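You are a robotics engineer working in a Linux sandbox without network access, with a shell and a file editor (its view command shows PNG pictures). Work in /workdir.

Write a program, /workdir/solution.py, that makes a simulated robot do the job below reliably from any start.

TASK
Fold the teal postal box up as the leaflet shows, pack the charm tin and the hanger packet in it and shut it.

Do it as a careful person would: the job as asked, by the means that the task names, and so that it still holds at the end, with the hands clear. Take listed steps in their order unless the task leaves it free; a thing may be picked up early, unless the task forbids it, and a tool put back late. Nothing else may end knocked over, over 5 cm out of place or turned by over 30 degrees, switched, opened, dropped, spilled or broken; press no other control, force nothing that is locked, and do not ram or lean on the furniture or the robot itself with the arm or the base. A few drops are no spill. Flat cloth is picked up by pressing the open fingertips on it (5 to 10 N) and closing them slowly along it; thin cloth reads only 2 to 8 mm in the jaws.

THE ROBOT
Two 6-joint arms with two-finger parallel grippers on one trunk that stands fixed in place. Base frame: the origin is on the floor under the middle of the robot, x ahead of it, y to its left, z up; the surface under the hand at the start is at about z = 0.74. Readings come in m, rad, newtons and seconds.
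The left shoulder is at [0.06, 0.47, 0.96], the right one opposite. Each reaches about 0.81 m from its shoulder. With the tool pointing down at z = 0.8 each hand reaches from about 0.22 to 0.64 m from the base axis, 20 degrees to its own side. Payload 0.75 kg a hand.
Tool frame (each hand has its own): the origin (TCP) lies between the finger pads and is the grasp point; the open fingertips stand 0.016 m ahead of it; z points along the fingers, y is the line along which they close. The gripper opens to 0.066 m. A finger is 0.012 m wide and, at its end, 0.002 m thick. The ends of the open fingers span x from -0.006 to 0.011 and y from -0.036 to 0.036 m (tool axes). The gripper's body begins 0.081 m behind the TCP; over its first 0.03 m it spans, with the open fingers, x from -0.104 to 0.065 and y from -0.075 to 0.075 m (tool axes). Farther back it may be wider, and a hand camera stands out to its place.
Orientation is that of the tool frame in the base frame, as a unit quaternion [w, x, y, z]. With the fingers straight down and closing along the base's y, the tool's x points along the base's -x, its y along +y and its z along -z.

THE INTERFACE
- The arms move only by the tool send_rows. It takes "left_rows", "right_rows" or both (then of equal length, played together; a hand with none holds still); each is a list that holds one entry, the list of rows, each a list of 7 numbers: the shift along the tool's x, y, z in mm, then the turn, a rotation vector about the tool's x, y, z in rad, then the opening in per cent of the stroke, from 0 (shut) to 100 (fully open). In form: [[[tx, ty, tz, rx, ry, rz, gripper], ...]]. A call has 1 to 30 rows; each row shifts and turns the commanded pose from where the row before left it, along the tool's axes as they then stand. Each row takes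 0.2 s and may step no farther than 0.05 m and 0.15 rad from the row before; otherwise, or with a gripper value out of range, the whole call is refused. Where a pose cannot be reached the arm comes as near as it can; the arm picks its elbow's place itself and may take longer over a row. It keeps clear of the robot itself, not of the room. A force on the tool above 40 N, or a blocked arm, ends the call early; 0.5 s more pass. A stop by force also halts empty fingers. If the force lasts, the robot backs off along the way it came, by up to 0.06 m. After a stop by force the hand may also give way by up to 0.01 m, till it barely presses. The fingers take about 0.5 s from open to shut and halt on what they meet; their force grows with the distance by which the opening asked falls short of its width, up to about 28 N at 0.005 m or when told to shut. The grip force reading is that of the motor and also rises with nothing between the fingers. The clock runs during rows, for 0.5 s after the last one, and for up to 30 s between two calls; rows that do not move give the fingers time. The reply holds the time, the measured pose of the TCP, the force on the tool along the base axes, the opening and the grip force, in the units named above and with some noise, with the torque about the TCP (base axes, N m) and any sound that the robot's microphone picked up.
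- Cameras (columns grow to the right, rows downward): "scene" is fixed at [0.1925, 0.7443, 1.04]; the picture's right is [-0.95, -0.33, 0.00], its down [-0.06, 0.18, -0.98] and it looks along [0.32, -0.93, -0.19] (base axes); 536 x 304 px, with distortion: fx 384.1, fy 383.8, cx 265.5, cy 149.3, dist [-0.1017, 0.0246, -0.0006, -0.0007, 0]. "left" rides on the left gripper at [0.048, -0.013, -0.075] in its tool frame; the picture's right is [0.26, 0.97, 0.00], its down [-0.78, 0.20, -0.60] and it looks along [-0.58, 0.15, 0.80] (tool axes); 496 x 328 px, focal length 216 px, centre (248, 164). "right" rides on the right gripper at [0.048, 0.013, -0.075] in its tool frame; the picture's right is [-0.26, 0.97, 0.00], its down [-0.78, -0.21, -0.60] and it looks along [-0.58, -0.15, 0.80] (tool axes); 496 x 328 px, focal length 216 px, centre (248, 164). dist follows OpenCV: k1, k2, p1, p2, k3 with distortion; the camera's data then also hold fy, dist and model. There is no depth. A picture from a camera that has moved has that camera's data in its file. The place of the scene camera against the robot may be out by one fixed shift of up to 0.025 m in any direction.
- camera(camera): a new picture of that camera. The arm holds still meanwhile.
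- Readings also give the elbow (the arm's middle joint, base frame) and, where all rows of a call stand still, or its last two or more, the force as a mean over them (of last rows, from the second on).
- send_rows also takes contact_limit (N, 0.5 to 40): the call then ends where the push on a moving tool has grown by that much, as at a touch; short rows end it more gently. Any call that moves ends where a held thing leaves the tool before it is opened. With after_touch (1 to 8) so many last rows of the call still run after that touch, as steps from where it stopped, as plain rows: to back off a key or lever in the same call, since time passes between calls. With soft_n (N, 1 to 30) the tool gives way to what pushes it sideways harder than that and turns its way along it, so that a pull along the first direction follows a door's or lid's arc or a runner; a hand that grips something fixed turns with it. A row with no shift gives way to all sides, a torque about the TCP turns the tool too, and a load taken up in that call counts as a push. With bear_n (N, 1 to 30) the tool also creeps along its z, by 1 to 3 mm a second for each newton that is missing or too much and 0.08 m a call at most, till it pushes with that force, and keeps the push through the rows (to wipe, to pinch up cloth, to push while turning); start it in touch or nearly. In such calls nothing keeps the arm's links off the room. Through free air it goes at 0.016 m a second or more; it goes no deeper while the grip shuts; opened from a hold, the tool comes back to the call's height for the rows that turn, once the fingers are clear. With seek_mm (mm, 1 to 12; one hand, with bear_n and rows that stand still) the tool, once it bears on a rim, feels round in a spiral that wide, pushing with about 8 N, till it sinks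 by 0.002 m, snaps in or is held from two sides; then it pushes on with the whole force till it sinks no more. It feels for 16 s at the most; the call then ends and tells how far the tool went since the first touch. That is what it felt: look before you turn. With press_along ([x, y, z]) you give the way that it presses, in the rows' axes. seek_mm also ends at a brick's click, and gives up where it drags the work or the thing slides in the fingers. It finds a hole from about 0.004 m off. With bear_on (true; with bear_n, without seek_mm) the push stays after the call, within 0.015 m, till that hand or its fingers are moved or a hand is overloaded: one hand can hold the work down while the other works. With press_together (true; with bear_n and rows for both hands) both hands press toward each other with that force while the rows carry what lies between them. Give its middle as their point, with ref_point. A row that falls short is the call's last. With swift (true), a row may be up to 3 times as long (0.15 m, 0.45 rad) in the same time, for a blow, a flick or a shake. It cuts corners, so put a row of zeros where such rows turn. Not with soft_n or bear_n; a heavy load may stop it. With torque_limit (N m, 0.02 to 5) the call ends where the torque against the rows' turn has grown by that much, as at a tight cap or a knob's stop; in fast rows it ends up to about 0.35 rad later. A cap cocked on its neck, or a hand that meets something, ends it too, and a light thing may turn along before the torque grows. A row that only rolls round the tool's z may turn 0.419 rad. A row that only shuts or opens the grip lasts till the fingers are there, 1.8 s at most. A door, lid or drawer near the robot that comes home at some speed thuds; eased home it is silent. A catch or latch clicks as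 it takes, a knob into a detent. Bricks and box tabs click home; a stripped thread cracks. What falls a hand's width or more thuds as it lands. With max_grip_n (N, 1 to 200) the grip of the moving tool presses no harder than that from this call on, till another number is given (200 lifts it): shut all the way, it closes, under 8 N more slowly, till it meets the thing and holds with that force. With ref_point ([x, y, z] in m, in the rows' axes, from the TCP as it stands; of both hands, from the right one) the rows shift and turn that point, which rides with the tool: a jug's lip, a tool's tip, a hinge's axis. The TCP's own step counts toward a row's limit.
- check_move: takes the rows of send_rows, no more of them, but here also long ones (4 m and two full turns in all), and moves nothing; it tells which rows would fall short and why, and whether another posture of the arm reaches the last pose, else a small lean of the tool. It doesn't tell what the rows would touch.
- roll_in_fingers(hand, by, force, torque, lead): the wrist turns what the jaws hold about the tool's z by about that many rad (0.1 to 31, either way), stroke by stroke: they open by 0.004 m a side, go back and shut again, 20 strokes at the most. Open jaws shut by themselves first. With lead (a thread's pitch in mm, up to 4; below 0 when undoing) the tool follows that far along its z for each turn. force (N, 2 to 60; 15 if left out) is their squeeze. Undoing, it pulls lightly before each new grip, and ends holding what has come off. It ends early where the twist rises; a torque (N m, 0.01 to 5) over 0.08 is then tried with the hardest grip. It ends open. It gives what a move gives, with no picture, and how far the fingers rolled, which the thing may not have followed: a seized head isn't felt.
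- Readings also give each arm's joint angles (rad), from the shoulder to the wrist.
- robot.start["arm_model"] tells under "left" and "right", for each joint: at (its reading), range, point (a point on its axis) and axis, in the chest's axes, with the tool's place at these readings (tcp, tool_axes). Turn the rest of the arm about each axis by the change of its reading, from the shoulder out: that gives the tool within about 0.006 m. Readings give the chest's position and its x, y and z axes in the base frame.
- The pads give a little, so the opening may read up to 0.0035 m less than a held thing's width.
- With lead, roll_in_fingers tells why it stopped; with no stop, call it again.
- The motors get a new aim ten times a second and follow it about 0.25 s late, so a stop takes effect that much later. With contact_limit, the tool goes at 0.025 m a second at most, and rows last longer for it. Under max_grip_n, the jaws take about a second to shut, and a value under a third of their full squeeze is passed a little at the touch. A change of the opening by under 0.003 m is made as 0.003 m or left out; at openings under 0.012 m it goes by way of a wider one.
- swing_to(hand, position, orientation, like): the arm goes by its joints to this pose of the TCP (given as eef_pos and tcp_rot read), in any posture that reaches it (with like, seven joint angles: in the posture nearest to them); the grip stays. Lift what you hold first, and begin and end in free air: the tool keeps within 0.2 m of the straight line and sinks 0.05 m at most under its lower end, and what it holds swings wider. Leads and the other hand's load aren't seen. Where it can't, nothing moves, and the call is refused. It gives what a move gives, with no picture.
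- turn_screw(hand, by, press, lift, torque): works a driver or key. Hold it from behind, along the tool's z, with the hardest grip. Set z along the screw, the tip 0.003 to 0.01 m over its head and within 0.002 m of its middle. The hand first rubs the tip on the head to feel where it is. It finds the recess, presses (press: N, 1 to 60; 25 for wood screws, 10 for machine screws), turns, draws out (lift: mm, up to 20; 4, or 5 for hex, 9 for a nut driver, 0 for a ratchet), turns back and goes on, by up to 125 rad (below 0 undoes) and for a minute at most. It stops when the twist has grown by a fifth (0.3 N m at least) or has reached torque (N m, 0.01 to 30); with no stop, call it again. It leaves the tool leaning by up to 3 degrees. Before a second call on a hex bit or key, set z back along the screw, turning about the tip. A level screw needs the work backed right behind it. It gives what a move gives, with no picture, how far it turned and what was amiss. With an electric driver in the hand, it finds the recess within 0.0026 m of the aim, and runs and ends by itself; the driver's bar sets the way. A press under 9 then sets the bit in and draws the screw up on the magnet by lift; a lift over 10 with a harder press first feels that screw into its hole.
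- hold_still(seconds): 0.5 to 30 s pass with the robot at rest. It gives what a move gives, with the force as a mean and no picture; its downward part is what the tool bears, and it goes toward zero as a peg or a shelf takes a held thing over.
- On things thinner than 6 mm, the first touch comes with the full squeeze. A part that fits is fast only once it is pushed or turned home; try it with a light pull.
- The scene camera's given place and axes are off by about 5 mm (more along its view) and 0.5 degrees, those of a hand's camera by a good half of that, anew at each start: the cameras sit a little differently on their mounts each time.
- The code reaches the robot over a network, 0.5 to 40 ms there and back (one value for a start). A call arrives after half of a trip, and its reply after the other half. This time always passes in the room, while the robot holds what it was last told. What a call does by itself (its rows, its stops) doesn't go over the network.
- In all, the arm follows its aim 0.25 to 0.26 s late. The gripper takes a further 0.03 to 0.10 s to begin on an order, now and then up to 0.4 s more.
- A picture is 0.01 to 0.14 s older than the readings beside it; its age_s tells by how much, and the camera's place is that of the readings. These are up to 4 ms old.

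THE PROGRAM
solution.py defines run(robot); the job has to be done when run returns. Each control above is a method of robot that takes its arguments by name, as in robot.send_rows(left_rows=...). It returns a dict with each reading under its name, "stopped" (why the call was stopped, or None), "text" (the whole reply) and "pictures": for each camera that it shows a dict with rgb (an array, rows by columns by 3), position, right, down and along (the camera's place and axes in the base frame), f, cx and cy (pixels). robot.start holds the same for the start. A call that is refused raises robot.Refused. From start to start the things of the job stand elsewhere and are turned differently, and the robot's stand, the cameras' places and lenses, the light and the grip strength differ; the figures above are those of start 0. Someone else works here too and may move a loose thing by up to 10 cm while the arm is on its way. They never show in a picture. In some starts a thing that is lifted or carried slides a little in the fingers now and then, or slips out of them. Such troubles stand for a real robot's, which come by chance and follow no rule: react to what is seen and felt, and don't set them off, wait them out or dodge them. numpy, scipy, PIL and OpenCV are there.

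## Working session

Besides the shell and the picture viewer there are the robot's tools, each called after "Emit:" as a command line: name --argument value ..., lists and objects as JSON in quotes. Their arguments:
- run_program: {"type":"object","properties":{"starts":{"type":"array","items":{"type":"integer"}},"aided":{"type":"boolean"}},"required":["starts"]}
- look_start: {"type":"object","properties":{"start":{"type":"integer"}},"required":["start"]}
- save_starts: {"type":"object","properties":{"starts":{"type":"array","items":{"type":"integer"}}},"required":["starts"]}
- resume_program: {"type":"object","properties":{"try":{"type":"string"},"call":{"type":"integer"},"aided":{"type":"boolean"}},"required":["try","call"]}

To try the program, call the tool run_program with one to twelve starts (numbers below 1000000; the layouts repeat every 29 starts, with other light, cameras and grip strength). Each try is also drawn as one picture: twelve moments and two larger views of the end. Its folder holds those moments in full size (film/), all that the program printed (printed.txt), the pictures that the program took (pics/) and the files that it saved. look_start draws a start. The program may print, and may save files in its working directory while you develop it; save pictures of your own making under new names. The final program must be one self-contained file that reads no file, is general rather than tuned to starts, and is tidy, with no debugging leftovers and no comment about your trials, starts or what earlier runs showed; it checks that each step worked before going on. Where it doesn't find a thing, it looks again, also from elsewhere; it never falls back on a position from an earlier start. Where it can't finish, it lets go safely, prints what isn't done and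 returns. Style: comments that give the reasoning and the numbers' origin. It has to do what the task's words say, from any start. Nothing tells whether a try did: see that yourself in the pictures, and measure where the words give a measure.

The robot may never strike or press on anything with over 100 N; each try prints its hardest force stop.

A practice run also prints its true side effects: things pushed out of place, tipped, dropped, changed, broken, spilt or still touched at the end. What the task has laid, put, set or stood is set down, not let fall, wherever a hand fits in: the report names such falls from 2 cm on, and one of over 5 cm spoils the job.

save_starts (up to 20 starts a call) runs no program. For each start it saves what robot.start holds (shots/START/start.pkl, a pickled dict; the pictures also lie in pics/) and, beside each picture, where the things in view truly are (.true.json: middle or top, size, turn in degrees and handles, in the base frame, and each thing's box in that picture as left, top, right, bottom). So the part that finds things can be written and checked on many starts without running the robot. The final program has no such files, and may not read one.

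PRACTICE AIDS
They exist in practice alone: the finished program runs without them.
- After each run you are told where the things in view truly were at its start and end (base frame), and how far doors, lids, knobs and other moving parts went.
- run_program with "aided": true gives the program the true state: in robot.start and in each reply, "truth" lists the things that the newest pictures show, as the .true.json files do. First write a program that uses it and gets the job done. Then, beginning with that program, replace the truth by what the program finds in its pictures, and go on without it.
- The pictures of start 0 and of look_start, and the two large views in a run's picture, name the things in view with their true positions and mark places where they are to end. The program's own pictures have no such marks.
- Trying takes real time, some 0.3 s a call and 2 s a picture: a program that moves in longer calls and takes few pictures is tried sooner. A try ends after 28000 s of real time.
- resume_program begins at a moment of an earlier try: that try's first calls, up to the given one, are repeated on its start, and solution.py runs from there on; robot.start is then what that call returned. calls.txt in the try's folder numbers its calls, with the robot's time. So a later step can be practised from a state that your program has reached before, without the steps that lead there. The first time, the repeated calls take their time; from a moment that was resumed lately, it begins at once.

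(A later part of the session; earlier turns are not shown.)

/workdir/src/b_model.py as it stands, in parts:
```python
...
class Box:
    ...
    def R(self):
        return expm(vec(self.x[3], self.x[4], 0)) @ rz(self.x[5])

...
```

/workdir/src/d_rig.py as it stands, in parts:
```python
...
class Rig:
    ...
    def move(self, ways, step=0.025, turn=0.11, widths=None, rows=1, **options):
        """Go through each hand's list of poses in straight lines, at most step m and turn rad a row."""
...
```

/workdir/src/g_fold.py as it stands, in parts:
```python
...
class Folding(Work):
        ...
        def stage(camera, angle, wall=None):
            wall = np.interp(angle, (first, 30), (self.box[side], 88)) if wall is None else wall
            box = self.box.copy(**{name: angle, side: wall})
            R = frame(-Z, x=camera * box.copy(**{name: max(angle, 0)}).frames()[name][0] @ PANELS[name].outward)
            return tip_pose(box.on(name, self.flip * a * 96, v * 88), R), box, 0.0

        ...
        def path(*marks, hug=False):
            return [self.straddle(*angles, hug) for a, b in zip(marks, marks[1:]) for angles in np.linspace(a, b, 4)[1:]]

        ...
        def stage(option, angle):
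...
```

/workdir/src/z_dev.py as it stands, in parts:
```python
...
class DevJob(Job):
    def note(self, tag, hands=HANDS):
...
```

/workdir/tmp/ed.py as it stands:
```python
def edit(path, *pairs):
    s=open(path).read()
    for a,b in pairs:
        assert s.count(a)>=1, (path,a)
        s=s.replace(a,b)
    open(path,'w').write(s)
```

```bash
cd /workdir; sed -n '/def on_lid/,$p' src/g_fold.py
```

```text
    def on_lid(self, opened, camera, total):
        """Pose, box and opening with the shut fingers on the lid, 75 mm from its crease, when back wall and lid are bent by
        total degrees together. The back wall's crease has the longer lever and gives way first."""
        back = np.interp(total, (min(opened["back"] + opened["lid"], 129), 130), (opened["back"], 90))
        box = opened.copy(back=back, lid=total - back)
        R = self.stance(0, np.interp(total, (70, 110, 160), (58, 46, 30)), (camera, 0))
        return touching(box, "lid", (0, 168), R, 0.0, (-1, 1)), box, 0.0

    def push_lid(self, opened, camera, totals, force, most=24):
        poses, boxes, widths = zip(*(self.on_lid(opened, camera, total) for total in totals))
        return self.rig.follow(self.lid_hand, poses, widths, [box.frames()["lid"][0][:, 2] for box in boxes], force, most)

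    def shut(self):
        """The lid's hand pushes the lid over while the other one holds the front wall. The flap has to stay sprung, since its
        rubbing on the inner wall is what keeps the box shut; so a finger's back then guides it in like a shoehorn."""
        rig, hand, holder = self.rig, self.lid_hand, self.front_hand
        opened, inward = self.box.copy(), self.dir(0, 1)
        first = opened["back"] + opened["lid"]

        def stage(camera, total):
            return self.on_lid(opened, camera, total)

        def nest(option):
            """The jaws, 11 mm open, sit astride the front wall's top."""
            return tip_pose(self.at(0, -54.5, 38), self.stance(0, -option[0], (option[1], 0)))

        totals = np.linspace(first, 145, 17)
        camera = self.choose((-1, 1), lambda c: self.clearance(hand, [stage(c, t) for t in np.linspace(first, 180, 7)], ("lid", "flap")))
        path = [stage(camera, t) for t in totals]
        others = cKDTree(np.vstack([hand_points(pose, 0.0) for pose, _, _ in path[::3]]))
        option = self.choose(product((45, 50), (-1, 1)), lambda o: self.clearance(
            holder, [(nest(o), box, 0.011) for _, box, _ in path[::4]], ("front", "top", "inner"), others))

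        def horn(v, w, lean):
            """The inner finger's tip at (v, w); the outer finger is outside the front wall."""
            R = self.stance(0, -lean, (option[1], 0))
            return tip_pose(self.at(0, v, w), R, 0.03, *self.rear_finger(R))

        def together(pose, horn_force, total, force):
            lid, box, _ = stage(camera, total)
            rig.arms[holder].push = inward * horn_force
            rig.arms[hand].push = box.frames()["lid"][0][:, 2] * force - inward * horn_force / 2
            rig.move({holder: pose, hand: lid}, 0.003)
            self.note("tuck", [holder, hand])

        start, (p, R) = path[0][0], nest(option)
        behind = start[0] + inward * 0.055, start[1]
        self.approach({hand: behind, holder: (p, R)}, {hand: 0.0, holder: 0.011})
        rig.move({hand: behind, holder: (p + Z * 0.012, R)}, 0.012)
        rig.settle(holder, hand)
        rig.move({holder: (p - Z * 0.003, R)}, 0.003)
        rig.bear({holder: -Z * 16})
        rig.bear({holder: -Z * 18 + inward * 4})
        self.note("nest")
        rig.move({hand: start}, 0.012)
        force = self.push_lid(opened, camera, totals, 2)
        self.box["back"], self.box["lid"] = 52, 40
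        self.note("half")
        rig.bear({holder: np.zeros(3)})
        rig.move({holder: [(p - R[:, 2] * 0.015, R), horn(-64, 62, 28)]}, 0.008, widths={holder: 0.03})
        rig.settle(holder, tries=2)
        self.note("over")
        # The finger bends the flap in, dips behind the inner wall (v = -47, w = 40) and lies back to let the lid's edge by.
        together(horn(-52, 54, 27), 1, 145, force)
        together(horn(-39, 46, 26), 4, 145, force)
        together(horn(-38, 30, 35), 2, 154, force + 2)
        together(horn(-40, 31, 44), 0, 160, force + 4)
        force = self.push_lid(opened, camera, (162, 165, 168), force + 4)
        self.note("in", [holder, hand])
        if rig.error(hand)[2] > 0.006:
            # With the flap's end still over the rim, it would follow the finger out and be pressed flat.
            rig.arms[hand].push = np.zeros(3)
            rig.move({hand: [stage(camera, t)[0] for t in (150, 130, 110, 90)]}, 0.006)
            raise Setback("the flap doesn't slide in")
        p, R = rig.arms[holder].aim
        rig.arms[hand].push = -Z * force + inward * 2
        rig.move({holder: (p - R[:, 2] * 0.02, R), hand: stage(camera, 171)[0]}, 0.004)
        rig.move({holder: (p - R[:, 2] * 0.06, R)}, 0.012)
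        self.note("off", [holder, hand])
        self.press_home(camera, (174, 178, 181))

    def press_home(self, camera, totals):
        """Press the lid level. 14 N is enough for the flap's rubbing and doesn't flatten one that stands on the wall."""
        rig, hand = self.rig, self.lid_hand
        self.push_lid(self.box.copy(back=90, lid=40), camera, totals, 6, 14)
        self.note("down")
        self.level = rig.error(hand)[2] < 0.005
        rig.call("hold_still", seconds=3)
        self.box["back"], self.box["lid"], self.box["flap"] = 87, 94, 84
        self.release(hand, 0.02)
        self.withdraw(*HANDS)

    def press_lid(self):
        """Finish a lid whose flap is in, but not all the way."""
        hand, opened = self.lid_hand, self.box.copy(back=90, lid=40)
        totals = np.linspace(min(self.box["back"] + self.box["lid"], 175) - 8, 181, 7)
        camera = self.choose((-1, 1), lambda c: self.clearance(hand, [self.on_lid(opened, c, t) for t in totals[::2]], ("lid", "flap")))
        first = self.on_lid(opened, camera, totals[0])[0]
        self.approach({hand: first}, {hand: 0.0}, [first])
        self.alight(hand, first)
        self.press_home(camera, totals)
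```

```bash
cd /workdir; cat src/f_work.py
```

```text
# ---------------------------------------------------------------- what all steps share
class Work:
    """Places on the box are given as (a, v, w) in mm: away from the robot, toward the lid, and over the table."""

    def __init__(self, rig):
        self.rig, self.things = rig, things_to_pack()
        self.box = self.seen = None  # the box as it should now be, and as it was last seen
        self.site = self.carried = None
        self.middle = 0.0  # the y at which the box is worked on
        self.level = False  # whether a finger has felt the lid come down level

    def orient(self, yaw):
        """Fix which arm works at the lid and which at the front; everything after this is mirror-symmetric."""
        self.flip = 1 if np.cos(yaw) > 0 else -1
        self.lid_hand, self.front_hand = HANDS[::self.flip]
        self.far, self.near = "RL"[::self.flip]

    def at(self, a, v, w):
        return self.box.at(self.flip * a, v, w)

    def dir(self, a, v, w=0):
        return self.box.dir(self.flip * a, v, w)

    def local(self, p):
        return self.box.local(p) * [self.flip, 1, 1]

    def stance(self, lean_a, lean_v, camera):
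        """Fingers down, the wrist leaning by these degrees along a and v, the camera facing this way (a, v)."""
        return frame(-self.dir(np.tan(np.radians(lean_a)), np.tan(np.radians(lean_v)), 1), x=self.dir(*camera))

    def other(self, hand):
        return HANDS[hand == "left"]

    def own(self, hand):
        """The direction along the box toward this arm's side."""
        return self.dir(0, 1 if hand == self.lid_hand else -1)

    def rear_finger(self, R):
        """Which of the two fingers is the one toward the lid's end."""
        return (int(np.sign(R[:, 1] @ self.dir(0, 1))),)

    def flat_panels(self):
        frames = self.box.frames()
        return [n for n, (R, t) in frames.items() if (t + PANELS[n].corners @ R.T)[:, 2].max() < TABLE + 0.008]

    def placed(self, x, lid_y):
        """The box as it is, lying along y with its floor's middle at x and lid_y toward the lid's hand."""
        box = self.box.copy()
        box.x[[0, 1, 5]] = x, self.middle + self.flip * lid_y, np.pi * (self.flip < 0)
        return box

    def room(self, hand, pose, width=0.0):
        """How much room the arm has in this pose, in m; a joint's margin of 0.1 rad counts as 0.01 m."""
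        asked = fk(hand, ik(hand, *pose)[0] - self.rig.eyes.offsets(hand))
        points = hand_points(pose, width)
        low = points[points[:, 2] < TABLE + 0.04]
        return min(joint_margin(hand, asked) / 10, gap_to_stand(hand_points(asked, width)) - 0.017, gap_to_stand(points),
                   self.site.gap_to_leaflet(points),
                   *(t.gap(low) for t in self.things if len(low) and t.place is not None and t is not self.carried))

    def clearance(self, hand, stages, touches=(), others=None):
        """The least room over the stages (pose, box, opening): to joint ends, stand, table, box and the other hand's points."""
        least = np.inf
        for (a, _, _), (b, _, _) in zip(stages, stages[1:]):
            poses = [between(a, b, s) for s in np.linspace(0, 1, 6)]
            jump = np.abs(np.diff([ik(hand, *pose)[0] for pose in poses], axis=0)).max()
            least = min(least, (1 - jump) / 10, *(joint_margin(hand, pose) / 10 for pose in poses))
        for pose, box, width in stages:
            if least < -0.01:
                break
            body, fingers = (pose[0] + part @ pose[1].T for part in (BODY_SKIN, finger_skin(width)))
            least = min(least, self.room(hand, pose, width), body[:, 2].min() - TABLE - 0.005)
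            if least > -0.01:
                least = min(least, gap_to_box(body, box) - 0.005, gap_to_box(fingers, box, touches) + 0.002)
            if least > -0.01 and others is not None:
                least = min(least, others.query(np.vstack([body, fingers]))[0].min() - 0.015)
        return least

    def choose(self, options, judge, enough=0.01):
        """The first option that leaves enough room, else the one that leaves most."""
        best = -np.inf, None
        for option in options:
            score = judge(option)
            if score > best[0]:
                best = score, option
            if score >= enough:
                break
        self.chosen(*best)
        if best[0] < -0.006:  # by then the margins in clearance() are used up
            raise Setback("no room for the hand")
        return best[1]

    def aside(self, hand, pose):
        """A waiting place on the arm's own side, clear of the box and the leaflet."""
        p, R = pose
        side = -SIGN[hand]
        p = vec(np.clip(p[0], 0.33, 0.42), self.middle + side * max(0.16, side * (p[1] - self.middle)), max(p[2], TABLE + 0.12))
        while gap_to_box(hand_points((p, R), STROKE), self.box) < 0.02:
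            p = p + Z * 0.01
        return p - self.site.leaflet[1] * max(0, 0.03 - self.site.gap_to_leaflet(hand_points((p, R), STROKE))), R

    def idle(self, hand, poses):
        """Where this hand waits while the other goes through these poses: two hands' widths farther to its side."""
        side = -SIGN[hand]
        y = side * max(0.2 + side * self.middle, *(side * p[1] + 0.26 for p, _ in poses))
        return self.aside(hand, (vec(0.36, y, TABLE + 0.17), rot(Z, -side * 90) @ DOWN))

    def withdraw(self, *hands):
        """Straight up out of the box, then toward the arm's own side."""
        rig, ways = self.rig, {}
        for h in hands:
            rig.arms[h].push = np.zeros(3)
            p, R = rig.arms[h].aim
            up = p + Z * max(0, TABLE + 0.08 - p[2], self.box.corners()[:, 2].max() + 0.025 - p[2])
            waiting = self.aside(h, (up, R))
            ways[h] = [(p + (up - p) * 0.1, R), (up, R), waiting if joint_margin(h, waiting) > 0.05 else (up + Z * 0.04, R)]
        rig.move(ways)

    def approach(self, poses, widths, later=()):
        """From the arm's own side to just over these poses; a hand with none gets out of the way of the later ones."""
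        rig = self.rig
        waiting = {h: self.aside(h, poses[h]) if h in poses else self.idle(h, later) for h in HANDS}
        rig.travel(waiting, widths, max_grip_n=200)  # 200 lifts the limit that an earlier grip has set
        rig.move({h: (vec(p[0], p[1], max(p[2] + 0.02, TABLE + 0.08)), R) for h, (p, R) in poses.items()})
        self.glance(next(iter(poses)))

    def alight(self, hand, pose):
        """Go to a pose just over the table. The arm's error is made up higher, where the finger can't catch on it."""
        self.rig.move({hand: (pose[0] + Z * 0.012, pose[1])}, 0.012)
        self.rig.settle(hand, tries=3)
        self.rig.move({hand: pose}, 0.004)

    def recover(self):
        """Let go of whatever is held or pressed and get the hands clear."""
        rig = self.rig
        for _ in range(3):
            try:
                for h in HANDS:
                    rig.arms[h].aim, rig.arms[h].push = (rig.pose(h)[0], rig.arms[h].aim[1]), np.zeros(3)
                    if rig.width(h) > rig.arms[h].width + 0.0015:
                        rig.grip(h, min(rig.width(h) + 0.025, STROKE))
                rig.move({h: (arm.aim[0] - arm.aim[1][:, 2] * 0.02, arm.aim[1]) for h, arm in rig.arms.items()}, 0.005)
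                self.withdraw(*HANDS)
                break
            except Stopped:
                continue
        self.carried = None

    def press(self, hand, point, R, width, force, over=0.008):
        """Come down on point, feel its true height and bear on it."""
        rig, arm = self.rig, self.rig.arms[hand]
        drop = lowest(R, width) + (R @ TIP)[2]
        rig.move({hand: tip_pose(point + Z * (drop + over), R)}, 0.012, widths={hand: width})
        rig.settle(hand, tries=2)
        rig.move({hand: tip_pose(point + Z * (drop - 0.003), R)}, 0.003)
        rig.bear({hand: -Z * min(force, 9)})
        arm.push = -Z * force
        rig.move({hand: (arm.aim[0] + Z * min(rig.error(hand)[2], 0.004), R)}, rows=2)

    def release(self, hand, rise=0.03):
        """Take the force off first, so that the hand doesn't flick the box as it leaves."""
        arm = self.rig.arms[hand]
        arm.push = np.zeros(3)
        self.rig.move({hand: (arm.aim[0] + Z * 0.004, arm.aim[1])}, rows=2)
        self.rig.move({hand: (arm.aim[0] + Z * rise, arm.aim[1])})

    def hold(self, hand, pose, force, over=0.008):
        self.press(hand, tip_of(pose), pose[1], 0.0, force, over)

    def plan_hold(self, hand, places, stages, touches=None):
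        """Where and how this hand bears on a flat panel, clear of the box in all its states and of the other hand."""
        own = 1 if hand == self.lid_hand else -1
        boxes = [box for _, box, _ in stages]
        others = cKDTree(np.vstack([hand_points(pose, width) for pose, _, width in stages]))

        def pose_of(option):
            place, lean_v, lean_a, camera = option
            R = self.stance(lean_a, own * lean_v, (np.sin(np.radians(camera)), own * np.cos(np.radians(camera))))
            return tip_pose(self.at(*place, 2.8), R)

        def judge(option):
            return self.clearance(hand, [(pose_of(option), box, 0.0) for box in boxes], touches or self.flat_panels(), others)

        return pose_of(self.choose(product(places, (35, 25, 45, 15), (0, 15, -15), (-90, 90, 0, -45, 45, 180)), judge, 0.004))
```

```bash
cd /workdir; for s in 1 3 6 20; do echo "=== $s"; sed -n '/== shutting/,$p' runs/101_start$s/log.txt | cut -c1-200 | head -30; done; echo; sed -n '/== shutting/,$p' runs/102_start56/log.txt | cut -c1-200; sed -n '/== shutting the lid #1038/,$p' runs/102_start41/log.txt | cut -c1-200
```

```text
=== 1
=== 3
=== 6
=== 20

== shutting the lid #666
  chose -1 0.025
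  chose (45, -1) 0.013
nest   #677 L [  0.6 204.4  61.7] e[ 0.6 -0.5  1.3] F[ 0  0 -1] F [  2.4 -53.2  36.8] e[2.4 1.3 1.8] F[ -2   2 -18] 
half   #695 L [ 2.4 -8.7 85.8] e[ 2.4 -2.5  1.5] F[-5  5  0] F [  2.3 -53.1  36.5] e[2.3 1.4 1.5] F[ -2   2 -17] 
over   #698 L [ 2.3 -9.  85.3] e[ 2.3 -2.7  1.1] F[-5  7  1] F [  0.3 -77.2  53.7] e[ 0.3 -0.  -1.2] F[-2 -2  3] 
tuck   #699 F [ -1.3 -64.1  46.2] e[-1.3  1.3 -1. ] F[-1 -1  3] L [ 2.2 -8.9 85.2] e[ 2.2 -2.6  1. ] F[-5  6  1] 
tuck   #700 F [ -2.  -52.7  38.8] e[-2.  -0.2 -0.7] F[ 2  5 -1] L [ 2.3 -8.8 85.5] e[ 2.3 -2.5  1.3] F[-5  4  1] 
tuck   #701 F [ -1.5 -49.2  19.8] e[-1.5  1.1 -1.6] F[-1  0  3] L [  2.1 -13.4  73.4] e[ 2.1 -1.1 -1.1] F[-4  4  0] 
tuck   #702 F [ -0.8 -49.3  19. ] e[-0.8  1.5 -1.6] F[-2 -4  5] L [  2.6 -17.4  69.5] e[ 2.6 -1.9  2. ] F[-4  3 -5] 
in     #705 F [ -0.8 -49.5  18.9] e[-0.8  1.3 -1.7] F[-2 -4  5] L [  2.3 -18.4  57.8] e[ 2.3  0.1 -0.1] F[-2  1 -6] 
off    #707 F [  0.3 -91.4  60.5] e[ 0.3  1.1 -3.3] F[-5 -6  9] L [  2.3 -17.2  48.3] e[ 2.3  2.2 -5.9] F[-4  8 -1] 
down   #710 L [  2.9 -19.   40.7] e[ 2.9  1.7 -0.9] F[-1  1 -2] F [  0.4 -92.3  60.5] e[ 0.4  0.2 -3.3] F[-4 -5  8] 
  inspect #718 (0.383 -0.079 -1) top=94 inner=85 back=87 lid=95 flap=85  | m0.92 [4.  3.3] 0.7 top~80 inner~99 lid~87 wingR~101
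!! DONE
== shutting the lid #1038
== sliding the box into reach #1038
  chose (('front', (0, -76, 3.3)), 0, 'left', 1) 0.006
  inspect #1053 (0.387 0.060 180)  | m0.85 [-1.7 -0. ] -0.4 top~80 inner~99 bearR~92 wingL~106
  chose -1 0.026
  chose (45, -1) 0.012
nest   #1064 F [  2.6 -53.1  37.4] e[2.6 1.4 2.4] F[ -1   3 -19] L [  0.2 135.6 103.6] e[ 0.   0.6 -0.5] F[0 0 0] 
half   #1082 F [  2.5 -53.5  37.3] e[2.5 1.  2.3] F[ -1   3 -19] L [ 5.5 -6.8 82.6] e[ 5.4 -0.2 -1.7] F[-7 10  6] 
over   #1085 F [ -0.3 -76.4  54.5] e[-0.3  0.9 -0.5] F[-1 -1  2] L [ 5.  -6.7 81.7] e[ 4.9 -0.1 -2.6] F[-7 10  7] 
tuck   #1086 F [ -1.1 -62.4  48.8] e[-1.1  3.   1.6] F[ 0  0 -1] L [ 5.  -6.8 81.6] e[ 4.9 -0.2 -2.7] F[-7 10  7] 
tuck   #1087 F [  0.2 -49.7  38.2] e[ 0.2  2.8 -1.2] F[-4 -2  6] L [ 6.1 -7.5 81.9] e[ 6.  -0.9 -2.4] F[-9 11  9] 
tuck   #1088 F [  0.8 -48.1  21.6] e[0.8 2.2 0.2] F[-3 -2  3] L [  4.9 -10.   70.5] e[ 4.8  2.5 -4. ] F[-4  4  4] 
tuck   #1089 F [  2.3 -49.4  19.9] e[ 2.3  1.4 -0.7] F[-4 -5  6] L [  6.3 -15.9  69. ] e[ 6.2 -0.2  1.5] F[-5  5 -1] 
in     #1094 F [  2.  -49.5  19.8] e[ 2.   1.3 -0.8] F[-4 -5  6] L [  3.6 -15.3  49.3] e[ 3.5  3.5 -8.6] F[-6  7  2] 
off    #1096 F [  3.9 -91.6  62.9] e[ 3.9  0.9 -0.8] F[-6 -6  7] L [  2.4 -18.9  47.4] e[ 2.3  0.6 -6.9] F[-7 13  6] 
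down   #1099 F [  3.3 -91.8  63. ] e[ 3.3  0.7 -0.7] F[-5 -5  6] L [  2.7 -20.3  37.5] e[ 2.6  0.6 -4.2] F[-5  8  7] 
  inspect #1107 (0.386 0.079 178) back=87 lid=97 flap=82 bearR=89 bearL=89 wingL=92  | m0.85 [-1.3  1.2] 0.5 top~80 inner~99 wingL~106
!! DONE
```

```bash
cd /workdir; cat src/z_dev.py; cat tmp/rs.sh; ls runs/101_start1 | head; grep -n "shut" runs/101_start1/log.txt | head; tail -5 runs/101_start1/log.txt | cut -c1-200
```

```text
import pickle, time
_print = print
def print(*a):
    _print(*a)
    if 'runs' in os.getcwd(): log('!!', *a)
LOUD = [1]; STEPS = [999]
def draw(view, box, scale=2, name=None, gamma=0.8, crop=None):
    im = cv2.resize((255 * (view.rgb[..., ::-1] / 255.) ** gamma).astype('u1'), None, fx=scale, fy=scale, interpolation=cv2.INTER_CUBIC)
    if box is not None:
        fr = box.frames()
        Rs = np.array([f[0] for f in fr.values()])[EDGE_PANEL]; ts = np.array([f[1] for f in fr.values()])[EDGE_PANEL]
        P = ts + np.einsum("nij,nj->ni", Rs, EDGE_POINT)
        vis = cast(fr, view.t, P - view.t)[0] < 1 + 0.006 / np.linalg.norm(P - view.t, axis=1)
        vis &= (P - view.t) @ view.R[:, 2] > 0.01
        for q in view.project(P[vis]): cv2.circle(im, tuple(np.clip((q + .5) * scale, -1e4, 1e4).astype(int)), 1, (0, 0, 255), -1)
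    if name: cv2.imwrite(name, im)
    return im
TRUTH_NAMES = {'right side': 'sideR', 'left side': 'sideL', 'right front ear': 'fearR', 'left front ear': 'fearL', 'right back ear': 'bearR', 'left back ear': 'bearL',
  'front wall': 'front', 'wall top': 'top', 'inner wall': 'inner', 'back wall': 'back', 'lid': 'lid', 'lid flap': 'flap', 'right lid wing': 'wingR', 'left lid wing': 'wingL'}
def truth_box(truth, old=None):
    T = {t['name']: t for t in truth or []}
    b = T.get('teal postal box')
    box = old.copy() if old is not None else Box(0, 0, 0)
    if b:
        box.x[:2] = b['centre'][:2]; box.x[5] = np.radians(b['yaw']); box.tilt = b.get('tilt'); box.z = b['centre'][2]
    box.seen = []
    for k, n in TRUTH_NAMES.items():
        if 'teal postal box ' + k in T: box[n] = T['teal postal box ' + k]['now']; box.seen.append(n)
    return box
import os, copy, sys
np.set_printoptions(precision=1, suppress=True, linewidth=200)
Box.__str__ = lambda self: "(%.4f %.4f %.1f) " % (self.x[0], self.x[1], np.degrees(self.x[5])) + " ".join("%s=%.0f" % (n, self[n]) for n in HINGES if abs(self[n]) > 1.5)
class DevRig(Rig):
    """counts calls, keeps truth, saves checkpoints for resume_program"""
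    def __init__(self, robot):
        self.n = 0; self.truth = robot.start.get('truth'); self.views = []; self.tb = None; self.things = {}
        Rig.__init__(self, robot)
    def call(self, name, **args):
        self.n += 1
        r = Rig.call(self, name, **args)
        self.truth = r.get('truth', self.truth)
        if self.truth: self.tb = truth_box(self.truth, self.tb); self.things.update({t['name']: t for t in self.truth if 'box' not in t['name']})
        if name != 'camera':
            with open('log.pkl', 'ab') as f:
                pickle.dump((self.n, {k: v for k, v in r.items() if k not in ('pictures', 'truth')}, plain(self.arms)), f)
            ex = [l for l in r['text'].split('\n') if not l.startswith(('left_', 'right_', 'chest', 'time_s')) and 'joints allow' not in l and 'stops so far' not in l]
            if ex or r['stopped']: log('  #%d' % self.n, [e[:150] for e in ex])
        return r
    def look(self, camera):
        r = self.call("camera", camera=camera)
        rd = {k: v for k, v in self.reading.items() if k not in ('pictures', 'truth')}
        pickle.dump((camera, r['pictures'][camera], rd, self.eyes.x.copy(), None if self.tb is None else self.tb.x), open('v%04d.pkl' % self.n, 'wb'))
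        v = View(camera, r['pictures'][camera], self.reading); v.n = self.n
        return v
    def followed(self, hand):
        k = self.k = getattr(self, 'k', -1) + 1
        if (k % 3 == 2 and LOUD[0] > 1) or LOUD[0] > 2: self.look(hand); A = rz(self.tb.x[5]); log('     k%d #%d e%s push%s w%.0f/%.0f' % (k, self.n, self.error(hand) @ A * 1e3, (self.arms[hand].push @ A).round(), self.width(hand) * 1e3, self.arms[hand].width * 1e3), delta(self))
    def checkpoint(self, tag, **extra):
        d = {k: v for k, v in self.__dict__.items() if k not in ('robot', 'reading', 'views')}
        pickle.dump((plain(d), plain(extra)), open('ck_%s.pkl' % tag, 'wb'))
    def restore(self, path):
        d, extra = pickle.load(open('/workdir/runs/' + path, 'rb'))
        self.__dict__.update(unplain(d))
        for a in self.arms.values():
            for k, v in Arm(a.hand, 0).__dict__.items(): a.__dict__.setdefault(k, v)
        return unplain(extra)
def plain(o):
    if isinstance(o, dict): return {k: plain(v) for k, v in o.items()}
    if isinstance(o, (list, tuple)): return type(o)(plain(v) for v in o)
    if type(o).__name__ in globals() and hasattr(o, '__dict__') and not isinstance(o, type): return {'__cls__': type(o).__name__, 'd': plain(o.__dict__)}
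    return o
def unplain(o):
    if isinstance(o, dict):
        if '__cls__' in o:
            x = object.__new__(globals()[o['__cls__']]); x.__dict__.update(unplain(o['d'])); return x
        return {k: unplain(v) for k, v in o.items()}
    if isinstance(o, (list, tuple)): return type(o)(unplain(v) for v in o)
    return o
class DevJob(Job):
    def note(self, tag, hands=HANDS):
        if not LOUD[0]: return
        g = self.rig
        if LOUD[0] > 1: g.look(hands[0])
        out = '%-7s#%d' % (tag, g.n)
        for h in hands:
            A = rz(self.box.x[5]) * [self.flip, 1, 1]
            out += ' %s %s e%s F%s' % ('F' if h == self.front_hand else 'L', self.local(tip_of(g.pose(h))), g.error(h) @ A * 1e3, ((g.arms[h].pushing - np.linalg.solve(g.give(h), g.error(h))) @ A).round().astype(int))
        log(out, delta(g) if LOUD[0] > 1 else '')
    def chosen(self, score, option):
        log('  chose', option, '%.3f' % score)
    def surveyed(self, views):
        log('surveyed', self.box, '%.2f' % self.box.match, '| true', self.rig.tb, [int(v.edges[1].sum() * 10 // max(1, len(v.edges[1]))) for v in views])
        log('  site', [(round(float(a), 2), round(np.degrees(np.arctan2(n[1], n[0]))), round(float(d), 3)) for a, n, d in self.site.edges + [self.site.leaflet]])
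    def searched(self, thing, score, place, turn):
        t = self.rig.things.get(thing.name)
        if sys._getframe(2).f_code.co_name == 'inspect':
            old = self.__dict__.setdefault('told', {}).get(thing.name)
            if score < 0.6 or old is not None and np.linalg.norm(old - place) < 0.005: return
        self.__dict__.setdefault('told', {})[thing.name] = place
        log('  %s #%d %.2f' % (thing.name, self.rig.n, score), place[:2] * 1e3, '%.0f' % np.degrees(turn), '' if t is None else 'err %s %.0f z%.3f' % ((place[:2] - t['centre'][:2]) * 1e3, t['yaw'] % 180, t['centre'][2]))
    def look_round(self, again=False):
        vs = Job.look_round(self, again)
        with open('looks.pkl', 'ab') as f: pickle.dump(([v.n for v in vs], self.box.x.copy(), None if self.rig.tb is None else self.rig.tb.x.copy()), f)
        if again: log('  second look', self.box, '%.2f' % self.box.match)
        return vs
    def glanced(self, moved, gain):
        if gain > 500: log('  glance #%d' % self.rig.n, (moved.x - self.box.x)[:2] * 1e3, int(gain))
    def inspect(self):
        Job.inspect(self)
        t, b = self.rig.tb, self.box
        if t is not None:
            log('  inspect #%d' % self.rig.n, delta(self.rig), '| m%.2f' % b.match, (b.x[:2] - t.x[:2]) * 1e3, '%.1f' % np.degrees(wrap(b.x[5] - t.x[5])), ' '.join('%s~%.0f' % (n, b[n]) for n in HINGES if abs(b[n] - t[n]) > 4.5))
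        else:
            tb, self.rig.tb = self.rig.tb, b; log('  inspect #%d' % self.rig.n, delta(self.rig), '| m%.2f' % b.match); self.rig.tb = tb
        self.save('%d' % self.rig.n)
    def achieve(self, what, done, step, *a, **k):
        def loud():
            log('==', what, '#%d' % self.rig.n); STEPS[0] -= 1
            if STEPS[0] < 0: raise Unfinished('dev limit')
            step()
        Job.achieve(self, what, done, loud, *a, **k)
    def save(self, tag):
        self.rig.checkpoint(tag, **{k: v for k, v in self.__dict__.items() if k != 'rig'})
def log(*a):
    with open('log.txt', 'a') as f: f.write(' '.join(str(x) for x in a).replace('np.float64', '') + '\n')
def whole(robot, path=None):
    if path: g, j = resume(robot, path)
    else: g = DevRig(robot); j = DevJob(g)
    try:
        if not path: j.survey(); j.settle_on_a_place(); log('middle', j.middle, 'flip', j.flip); j.save('%d' % g.n)
        j.work(); print('DONE')
    except Unfinished as u: print('UNFINISHED', u)
def resume(robot, path):
    g = DevRig(robot); j = DevJob(g); j.__dict__.update(g.restore(path))
    if j.seen is None: j.seen = j.box.copy()
    return g, j
def delta(g):
    """what changed in the truth since it was last printed"""
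    b = g.tb
    if b is None: return ''
    old = getattr(g, 'said', Box(0, 0, 0)); out = ''
    if np.abs(b.x[:2] - old.x[:2]).max() > 0.0015 or abs(np.sin(b.x[5] - old.x[5])) > 0.02: out = '(%.3f %.3f %.0f) ' % (*b.x[:2], np.degrees(b.x[5])); old.x[:6] = b.x[:6]
    for n in HINGES:
        if abs(b[n] - old[n]) > 1.2: out += '%s=%.0f ' % (n, b[n]); old[n] = b[n]
    g.said = old
    return out + ('tilt%s' % b.tilt if getattr(b, 'tilt', 0) else '')
# usage: sh tmp/rs.sh LOUD STEPS RUN_startS CALL
printf 'def run(robot):\n    LOUD[0]=%s;STEPS[0]=%s;whole(robot,"%s/ck_%s.pkl")\n' $1 $2 $3 $4 > /workdir/tmp/e.py; sh /workdir/mk.sh tmp/e.py
calls.txt
ck_102.pkl
ck_128.pkl
ck_153.pkl
ck_176.pkl
ck_212.pkl
ck_226.pkl
ck_262.pkl
ck_275.pkl
ck_299.pkl
190:== folding the lid shut #777
in     #815 F [ -0.2 -54.3  16.5] e[-0.2 -3.5 -4.1] F[-1  0  4] L [  2.6 -16.2  55.3] e[ 2.5  2.4 -2.7] F[-2  0 -5] 
off    #817 F [ -1.  -91.6  62.1] e[-1.   0.9 -1.6] F[-1 -3  4] L [  0.2 -17.3  46.9] e[ 0.1  2.1 -7.4] F[-3  7  1] 
down   #820 L [  1.1 -20.4  39.4] e[ 1.1  0.4 -2.3] F[-3  4  2] F [ -1.4 -91.8  62.2] e[-1.4  0.7 -1.5] F[-1 -2  3] 
  inspect #828 (0.373 -0.077 -4) top=89 inner=90 back=87 lid=96 flap=83 bearR=89 bearL=89  | m0.96 [1.7 2.6] 0.7 top~80 inner~99
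!! DONE
```

```bash
cd /workdir; cat src/d_rig.py
```

```text
# ---------------------------------------------------------------- moving the arms
# The force readings are drowned in the joints' friction. So forces are set through the joints' springs instead, by
# commanding a pose beyond the true one, and contact is told from where the fingertips come to rest.
STROKE = 0.066
TIP = vec(0.0034, 0, 0.0161)  # the middle of the fingers' ends in the tool frame
STIFFNESS = vec(100, 320, 240, 25, 130, 25)  # N m per rad at each joint, as measured by pressing on the table
SAG = np.radians([0, 1.05, 0.8, 4, 3, 0])  # how far each joint droops per unit of weight(), as measured in free air


class Setback(Exception):
    """A step can't go on as planned; the hands back off and the program looks again."""


class Stopped(Setback):
    """The robot ended a move early."""


def between(a, b, s):
    return a[0] + (b[0] - a[0]) * s, a[1] @ expm(logm(a[1].T @ b[1]) * s)


def weight(hand, q):
    """The moment of the upper arm, the forearm and the hand about each joint, in m times their share of mass."""
    _, R, axes, points = fk(hand, q, True)
    links = (1, 0.5, points[1:3].mean(0)), (2, 1.0, points[2:4].mean(0)), (5, 1.3, points[3] + R[:, 2] * 0.08)
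    return sum(mass * (np.cross(Z, middle - points) * axes).sum(1) * (np.arange(6) <= last) for last, mass, middle in links)


class Arm:
    """What the program keeps track of for one arm."""

    def __init__(self, hand, width):
        self.hand, self.width = hand, width
        self.q = self.aim = self.command = None  # joint angles and true pose aimed at, and the pose asked of the robot
        self.drag = np.zeros(3)  # which way friction holds back waist, shoulder and elbow, -1 to 1
        self.bias = np.zeros(3)  # what else they are found to trail by
        self.push = np.zeros(3)  # the force wanted at the fingertips
        self.pushing = np.zeros(3)  # the force commanded so far; it follows push by 3 N a row
        self.unsure = True  # whether command may differ from the robot's own

    def trail(self):
        """How far each joint comes to rest from its command."""
        load = weight(self.hand, self.q)
        lag = SAG * load
        lag[:3] += self.bias + self.drag * np.radians([0.12, 0.33 + 0.4 * abs(load[1]), 0.38])
        return lag


class Rig:
    """The robot, moved in true poses (position, axes) and with forces."""

    def __init__(self, robot):
        self.robot, self.reading, self.clicks = robot, robot.start, 0
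        self.eyes = Eyes()
        self.arms = {h: Arm(h, self.width(h)) for h in HANDS}
        for h in HANDS:
            self.resync(h)

    def read(self, hand):
        return np.array(self.reading[hand + "_eef_pos"]), from_quat(self.reading[hand + "_tcp_rot"])

    def joints(self, hand):
        return np.delete(self.reading[hand + "_joint angles"], 2)

    def width(self, hand):
        return self.reading[hand + "_grip_width"]

    def pose(self, hand):
        return self.eyes.true_pose(hand, *self.read(hand), self.joints(hand))

    def resync(self, hand):
        """Start afresh from where the arm is."""
        arm = self.arms[hand]
        arm.q, arm.aim, arm.unsure = self.joints(hand), self.pose(hand), True
        arm.drag, arm.bias, arm.push, arm.pushing = np.zeros((4, 3))
        arm.command = fk(hand, arm.q - arm.trail())

    def restate(self, hand):
        """After a row fell short the robot's commanded pose isn't known; an absolute move makes it known again."""
        p, R = self.arms[hand].command
        try:
            self.reading = self.call("swing_to", hand=hand, position=p.tolist(), orientation=to_quat(R),
                                     like=list(self.reading[hand + "_joint angles"]))
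            self.arms[hand].unsure = False
        except self.robot.Refused:
            pass

    def _command(self, hand, pose):
        """The pose to ask for so that the hand truly comes to rest at pose."""
        arm = self.arms[hand]
        q = min((wrap(ik(hand, *pose, flip)[0] - self.eyes.offsets(hand) - arm.q) for flip in (False, True)),
                key=lambda step: np.abs(step).sum()) + arm.q
        q[[3, 5]] = np.clip(q[[3, 5]], -3.03, 3.03)
        dq = q - arm.q
        arm.drag = np.clip(arm.drag - dq[:3] / 0.001, -1, 1)
        arm.bias = arm.bias * np.exp(-np.abs(dq[:5]).max() / 0.3)
        arm.q, arm.aim = q, pose
        q = q - arm.trail()
        change = arm.push - arm.pushing
        arm.pushing = arm.pushing + change * min(1, 3 / (np.linalg.norm(change) + 1e-9))
        p, R, axes, points = fk(hand, q, True)
        q += np.cross(axes, p + R[:, 2] * 0.016 - points) @ arm.pushing / STIFFNESS
        return fk(hand, q)

    def play(self, paths, widths=None, pushes=None, **options):
        """Run the hands along lists of true poses, one row each."""
        count = len(next(iter(paths.values())))
        widths = {h: np.broadcast_to((widths or {}).get(h, self.arms[h].width), count) for h in paths}
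        pushes = {h: np.broadcast_to((pushes or {}).get(h, self.arms[h].push), (count, 3)) for h in paths}
        extra = max(0, max(self.ramp(h) for h in paths) - count)
        pushes = {h: np.pad(f, ((0, extra), (0, 0)), "edge") for h, f in pushes.items()}
        paths = {h: path + path[-1:] * extra for h, path in paths.items()}
        widths = {h: np.pad(w, (0, extra), "edge") for h, w in widths.items()}
        count += extra
        for first in range(0, count, 30):
            rows = {}
            for h, path in paths.items():
                arm, out = self.arms[h], []
                for pose, arm.width, arm.push in list(zip(path, widths[h], pushes[h]))[first:first + 30]:
                    (p0, R0), (p1, R1) = arm.command, self._command(h, pose)
                    # A row may step 0.05 m and 0.15 rad; what is beyond that is made up in the next one.
                    need = max(np.linalg.norm(p1 - p0) / 0.049, np.linalg.norm(logm(R0.T @ R1)) / 0.149)
                    arm.command = p1, R1 = between((p0, R0), (p1, R1), 1 / max(1, need))
                    opening = np.clip(100 * arm.width / STROKE, 0, 100)
                    out.append([float(v) for v in (*(R0.T @ (p1 - p0) * 1000), *logm(R0.T @ R1), opening)])
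                rows[h + "_rows"] = [out]
            self.reading = self.call("send_rows", **rows, **options)
            why = self.reading["stopped"]
            if why or "out of reach" in self.reading["text"]:
                # A stop resets the commands of both arms, also of one that only holds.
                for h in HANDS if why else paths:
                    self.resync(h)
                raise Stopped(why or "a pose was out of reach")

    def ramp(self, hand):
        """How many rows the force needs to reach what is wanted."""
        return int(np.ceil(np.linalg.norm(self.arms[hand].push - self.arms[hand].pushing) / 3 - 1e-6))

    def bear(self, pushes):
        """Change the forces that the hands put on what they touch, without moving them."""
        for h, push in pushes.items():
            self.arms[h].push = push
        self.play({h: [self.arms[h].aim] for h in pushes})

    def call(self, name, **args):
        reply = getattr(self.robot, name)(**args)
        self.clicks += str(reply.get("heard")).count("click")
        return reply

    def move(self, ways, step=0.025, turn=0.11, widths=None, rows=1, **options):
        """Go through each hand's list of poses in straight lines, at most step m and turn rad a row."""
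        ways = {h: [self.arms[h].aim] + (w if isinstance(w, list) else [w]) for h, w in ways.items()}
        paths = {h: [] for h in ways}
        for i in range(len(next(iter(ways.values()))) - 1):
            count = max(rows, *(int(np.ceil(max(np.linalg.norm(w[i + 1][0] - w[i][0]) / step,
                                                np.linalg.norm(logm(w[i][1].T @ w[i + 1][1])) / turn)))
                                for w in ways.values()))
            for h, w in ways.items():
                paths[h] += [between(w[i], w[i + 1], (k + 1) / count) for k in range(count)]
        self.play(paths, widths, **options)

    def route(self, hand, pose):
        """Poses along the straight line in joint space, which stays clear of the wrist's singular stretch."""
        start, end = self.arms[hand].q + self.eyes.offsets(hand), ik(hand, *pose)[0]
        count = int(np.abs(end - start).max() / 0.25) + 2
        return [fk(hand, start + (end - start) * (k + 1) / count) for k in range(count)]

    def travel(self, poses, widths=None, **options):
        """A long move through free air; where the hands would come near each other, one goes after the other."""
        for h in poses:
            if self.arms[h].unsure:
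                self.restate(h)
        routes = {h: self.route(h, pose) for h, pose in poses.items()}

        def in_turn(waiting):
            ways = {h: [self.arms[h].aim] * len(routes[HANDS[h == "left"]]) * (h == waiting) + r for h, r in routes.items()}
            count = max(len(way) for way in ways.values())
            return {h: way + way[-1:] * (count - len(way)) for h, way in ways.items()}

        def gap(ways):
            return min(0.03, *(gap_between(*(hand_points(pose, STROKE)[::3] for pose in pair)) for pair in zip(*ways.values())))

        self.move(max(map(in_turn, (None,) + HANDS), key=gap) if len(poses) > 1 else routes, 0.035, 0.12, widths, **options)

    def error(self, hand):
        """How far the fingertips are from their aim."""
        return tip_of(self.pose(hand)) - tip_of(self.arms[hand].aim)

    def give(self, hand):
        """How far the fingertips give way to a newton, by the joints' springs (3 x 3)."""
        p, R, axes, points = fk(hand, self.joints(hand), True)
        J = np.cross(axes, p + R[:, 2] * 0.016 - points)
        return (J.T / STIFFNESS) @ J

    def follow(self, hand, poses, widths, normals, force, most=18.0, holder=None):
        """Push a panel round its crease. The crease's force is only roughly known and the arm is soft, so after
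        each pose the push along the panel's normal is changed by what makes up the finger's lag. Returns that push."""
        arm = self.arms[hand]
        for pose, width, normal in zip(poses, widths, normals):
            for _ in range(3):
                arm.push = normal * force
                dragged = self.error(holder) * [1, 1, 0] if holder else 0
                self.squeeze(hand, (pose[0] + dragged, pose[1]), width, 0.006, 1)
                lag = -self.error(hand) @ normal
                force = np.clip(force + np.clip(0.7 * lag / (normal @ self.give(hand) @ normal), -3, 3), 0, most)
                if lag < 0.003:
                    break
            self.followed(hand)
            if self.error(hand) @ normal < -0.012 or np.linalg.norm(self.error(hand)) > 0.02:
                raise Setback("a panel doesn't give way")
        return force

    def trim(self, hand):
        """In free air, what is left of the fingertips' error is made up by waist, shoulder and elbow."""
        arm = self.arms[hand]
        p, R, axes, points = fk(hand, self.joints(hand), True)
        off = np.linalg.solve(np.cross(axes[:3], tip_of((p, R)) - points[:3]).T, self.error(hand))
        arm.bias = np.clip(arm.bias + 0.7 * off, -0.012, 0.012)
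        arm.drag = np.where(np.abs(off) > 0.001, np.sign(off), arm.drag)

    def settle(self, *hands, within=0.0013, tries=4):
        for _ in range(tries):
            off = [h for h in hands if np.linalg.norm(self.error(h)) > within]
            if not off:
                return True
            for h in off:
                self.trim(h)
            self.play({h: [self.arms[h].aim] for h in off})
        return all(np.linalg.norm(self.error(h)) < 2 * within for h in hands)

    def grip(self, hand, width, **options):
        self.play({hand: [self.arms[hand].aim] * 2}, {hand: width}, **options)

    def squeeze(self, hand, pose, width, step=0.004, rows=3, **options):
        """A slow move with card between the jaws. As the card gives way, the robot may take it for lost and stop."""
        pushes = {h: arm.push for h, arm in self.arms.items()}
        for tries_left in (2, 1, 0):
            try:
                return self.move({hand: pose}, step, widths={hand: width}, rows=rows, **options)
            except Stopped as stop:
                if "left the tool" not in str(stop) or not tries_left:
                    raise
                for h in HANDS:
                    self.restate(h)
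                self.bear(pushes)

    def look(self, camera):
        return View(camera, self.call("camera", camera=camera)["pictures"][camera], self.reading)


def tip_pose(point, R, width=0.0, side=0):
    """The tool pose that puts a fingertip's inner edge (side -1 or 1; 0: the shut pair's end) at point."""
    return point - R @ (TIP + Y * side * width / 2), R


def tip_of(pose):
    return pose[0] + pose[1] @ TIP


def lowest(R, width):
    """How far the fingers' lowest corner lies under the tool's origin."""
    return -min((finger(width, s, True) @ R[2]).min() for s in (-1, 1))
```

```bash
cd /workdir; for s in 1 3 6 20; do echo "=== $s"; sed -n '/== folding the lid shut/,$p' runs/101_start$s/log.txt | cut -c1-200 | head -30; done; cp -r src tmp/src_102
python3 - <<'E'
import sys; sys.path.insert(0,'tmp')
from ed import edit
edit('src/g_fold.py',('''        rig.move({holder: (p - R[:, 2] * 0.02, R), hand: stage(camera, 171)[0]}, 0.004)
''','''        for s in (0.005, 0.01, 0.015, 0.02):
            rig.move({holder: (p - R[:, 2] * s, R), hand: stage(camera, 168 + 150 * s)[0]}, 0.004)
            self.note("out", [holder, hand])
'''))
E
sh tmp/rs.sh 2 1 102_start41 828
```

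```text
=== 1
== folding the lid shut #777
  chose -1 0.026
  chose (45, -1) 0.012
nest   #787 L [  2.6 202.8  64.5] e[ 2.5 -0.   1.6] F[-1  0 -1] F [  0.7 -54.7  35.2] e[ 0.7 -0.2  0.2] F[  0   4 -18] 
half   #805 L [ 3.8 -7.3 85.7] e[ 3.7 -0.9  1.3] F[-4  4  1] F [  0.3 -55.2  34.3] e[ 0.3 -0.7 -0.7] F[  0   4 -17] 
over   #808 L [ 4.  -6.6 84.4] e[ 3.9 -0.2 -0. ] F[-4  5  2] F [ -0.1 -78.1  54.4] e[-0.1 -0.9 -0.6] F[0 1 0] 
tuck   #809 F [ -1.2 -67.7  46.6] e[-1.2 -2.3 -0.6] F[ 3  5 -3] L [ 3.7 -7.3 83.4] e[ 3.7 -1.  -1. ] F[-6  7  3] 
tuck   #810 F [ -0.5 -52.4  40.9] e[-0.5  0.   1.5] F[ 2  6 -4] L [ 4.1 -7.2 84.1] e[ 4.  -0.8 -0.3] F[-6  4  3] 
tuck   #811 F [ -1.3 -50.2  20.5] e[-1.3  0.  -0.9] F[0 2 1] L [  2.9 -12.2  72. ] e[ 2.8  0.1 -2.6] F[-5  4  1] 
tuck   #812 F [ -0.2 -54.3  16.6] e[-0.2 -3.6 -3.9] F[-1  0  4] L [  3.3 -15.2  68.7] e[3.2 0.3 1. ] F[-2  0 -5] 
in     #815 F [ -0.2 -54.3  16.5] e[-0.2 -3.5 -4.1] F[-1  0  4] L [  2.6 -16.2  55.3] e[ 2.5  2.4 -2.7] F[-2  0 -5] 
off    #817 F [ -1.  -91.6  62.1] e[-1.   0.9 -1.6] F[-1 -3  4] L [  0.2 -17.3  46.9] e[ 0.1  2.1 -7.4] F[-3  7  1] 
down   #820 L [  1.1 -20.4  39.4] e[ 1.1  0.4 -2.3] F[-3  4  2] F [ -1.4 -91.8  62.2] e[-1.4  0.7 -1.5] F[-1 -2  3] 
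  inspect #828 (0.373 -0.077 -4) top=89 inner=90 back=87 lid=96 flap=83 bearR=89 bearL=89  | m0.96 [1.7 2.6] 0.7 top~80 inner~99
!! DONE
=== 3
== folding the lid shut #655
  chose -1 0.026
  chose (45, -1) 0.012
nest   #665 F [ -0.  -54.2  36.8] e[-0.   0.3  1.8] F[  2   6 -22] L [  0.1 205.   60.9] e[-0.1  0.4 -0.9] F[0 0 1] 
half   #683 F [ -0.4 -53.4  36.4] e[-0.4  1.1  1.4] F[  1   4 -20] L [ 3.9 -7.5 86.6] e[ 3.6 -1.2  1.9] F[-4  4  0] 
over   #686 F [  0.9 -77.6  55.8] e[ 0.9 -0.4  0.9] F[ 0  1 -1] L [ 4.  -7.6 86.1] e[ 3.7 -1.3  1.5] F[-5  5  1] 
tuck   #687 F [ -0.1 -67.3  47.7] e[-0.1 -1.9  0.5] F[ 2  5 -4] L [ 3.9 -7.9 85.6] e[ 3.6 -1.5  1. ] F[-5  5  1] 
tuck   #688 F [  0.1 -55.1  37.9] e[ 0.1 -2.6 -1.5] F[1 6 0] L [ 4.5 -8.3 86.2] e[ 4.2 -1.9  1.5] F[-6  5  1] 
tuck   #689 F [  1.  -52.7  22.1] e[ 1.  -2.5  0.7] F[ 2  6 -4] L [  5.  -12.7  76.3] e[ 4.8 -0.3  1.4] F[-5  2 -2] 
tuck   #690 F [  2.5 -53.8  20.2] e[ 2.5 -3.  -0.4] F[ 0  2 -1] L [  6.2 -16.8  74.3] e[ 5.9 -1.3  6.4] F[-4  1 -8] 
in     #695 F [  2.  -53.7  20.3] e[ 2.  -2.9 -0.3] F[ 0  3 -1] L [  3.5 -13.8  49. ] e[ 3.3  4.7 -9.3] F[-4  2 -7] 
off    #697 F [  2.9 -94.7  63.3] e[ 2.9 -2.2 -0.4] F[-2  0  1] L [  3.3 -10.3  38.7] e[  3.1   9.1 -15.9] F[-4  6 -2] 
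down   #700 F [  1.9 -95.1  63.9] e[ 1.9 -2.6  0.2] F[ 0  3 -2] L [  2.8 -18.9  39.2] e[ 2.7  1.8 -2.8] F[-3  3  1] 
  inspect #708 (0.383 0.074 -177) top=87 inner=92 back=87 lid=97 flap=83 bearR=89  | m0.95 [-2.6 -2. ] 0.1 top~80 inner~99 lid~91
!! DONE
=== 6
== folding the lid shut #681
  chose -1 0.023
  chose (45, -1) 0.013
nest   #690 F [  2.  -52.2  38.1] e[2.  2.3 3.1] F[ -1   3 -20] L [  0.2 206.1  61.7] e[ 0.3  0.9 -0.3] F[ 0 -1  0] 
half   #708 F [  2.2 -51.2  37.8] e[2.2 3.3 2.8] F[ -2   1 -18] L [ 0.4 -7.8 86.5] e[ 0.4 -1.4  2.2] F[-1  0 -2] 
over   #711 F [  0.9 -77.7  55. ] e[ 0.9 -0.5  0.1] F[-1  0  0] L [ 0.3 -7.8 85.8] e[ 0.3 -1.4  1.5] F[-1  1 -1] 
tuck   #712 F [ -0.4 -64.3  47.5] e[-0.4  1.1  0.4] F[0 0 0] L [ 0.3 -7.7 85.6] e[ 0.3 -1.4  1.4] F[-1  0 -1] 
tuck   #713 F [ -0.  -52.4  38.7] e[-0.   0.1 -0.8] F[-1  3  2] L [ 0.6 -8.  86.3] e[ 0.6 -1.6  2. ] F[-1 -1 -2] 
tuck   #714 F [  0.4 -49.3  20.6] e[ 0.4  1.  -0.8] F[-2 -1  3] L [  0.4 -13.   75.1] e[ 0.4 -0.7  0.6] F[-1 -1 -3] 
tuck   #715 F [  0.9 -48.4  20.4] e[ 0.9  2.4 -0.2] F[-3 -4  4] L [  0.6 -17.2  70.9] e[ 0.6 -1.7  3.4] F[ 0 -2 -7] 
in     #718 F [  0.9 -48.6  20.3] e[ 0.9  2.2 -0.3] F[-3 -4  4] L [ -0.1 -17.7  56.3] e[-0.1  0.9 -1.6] F[ 0 -2 -6] 
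off    #720 F [  2.6 -91.8  61.3] e[ 2.6  0.7 -2.5] F[-5 -6  9] L [ -1.7 -18.2  47. ] e[-1.7  1.2 -7.3] F[-2  7 -1] 
down   #723 F [  2.1 -92.   61.3] e[ 2.1  0.4 -2.4] F[-5 -5  8] L [ -1.6 -20.   39.5] e[-1.6  0.8 -2.1] F[ 1 -1 -3] 
  inspect #731 (0.385 0.081 180) top=89 inner=90 back=87 lid=96 flap=83  | m0.88 [ 4.9 -2. ] -0.0 top~80 inner~99 wingL~108
!! DONE
=== 20
== folding the lid shut #790
  chose -1 0.023
  chose (45, -1) 0.013
nest   #799 F [  1.8 -53.8  38.2] e[1.8 0.7 3.2] F[  1   5 -22] L [  0.3 205.   60.9] e[ 0.3 -0.4 -0.2] F[-1  1  1] 
half   #817 F [  1.6 -52.4  37.5] e[1.6 2.1 2.5] F[ -1   3 -19] L [-2.5 -6.4 82.9] e[-2.5 -0.1 -1.6] F[ 1 -4 -3] 
over   #821 F [ -0.  -77.7  54.6] e[-0.  -0.4 -0.3] F[0 0 0] L [-2.5 -6.6 82.4] e[-2.6 -0.3 -2.1] F[ 0 -2 -2] 
tuck   #822 F [  1.1 -64.9  48. ] e[1.1 0.5 0.8] F[-1  0  0] L [-2.5 -6.5 82.7] e[-2.5 -0.2 -1.8] F[ 1 -3 -2] 
tuck   #823 F [  1.5 -51.7  40.6] e[1.5 0.8 1.2] F[-1  3  0] L [-2.1 -6.9 84.8] e[-2.1 -0.6  0.3] F[ 1 -6 -4] 
tuck   #824 F [  1.6 -49.2  21.3] e[ 1.6  1.1 -0.1] F[-3 -1  3] L [ -2.4 -11.8  73.1] e[-2.4  0.5 -1.7] F[ 2 -6 -5] 
tuck   #825 F [  1.9 -50.4  20.9] e[1.9 0.3 0.3] F[-2 -2  2] L [ -2.1 -15.8  69.4] e[-2.1 -0.3  1.6] F[  3  -7 -10] 
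in     #828 F [  1.7 -50.7  20.9] e[1.7 0.1 0.3] F[-2 -1  1] L [ -2.3 -16.7  58.2] e[-2.3  1.9 -0. ] F[  5  -9 -11] 
off    #830 F [  0.8 -91.5  63. ] e[ 0.8  0.9 -0.7] F[-2 -3  3] L [ -2.1 -18.   54.5] e[-2.1  1.4 -0. ] F[  4  -4 -10] 
down   #837 F [  0.1 -91.8  63.6] e[ 0.1  0.7 -0.1] F[-1 -1  1] L [ -2.1 -18.3  37.1] e[-2.1  2.4 -4.8] F[  1  -2 -13] 
  inspect #845 (0.395 0.077 180) top=92 inner=87 back=87 lid=97 flap=83 wingR=99  | m0.86 [ 1.4 -2.4] -0.3 top~80 inner~99 wingL~108
!! DONE
```

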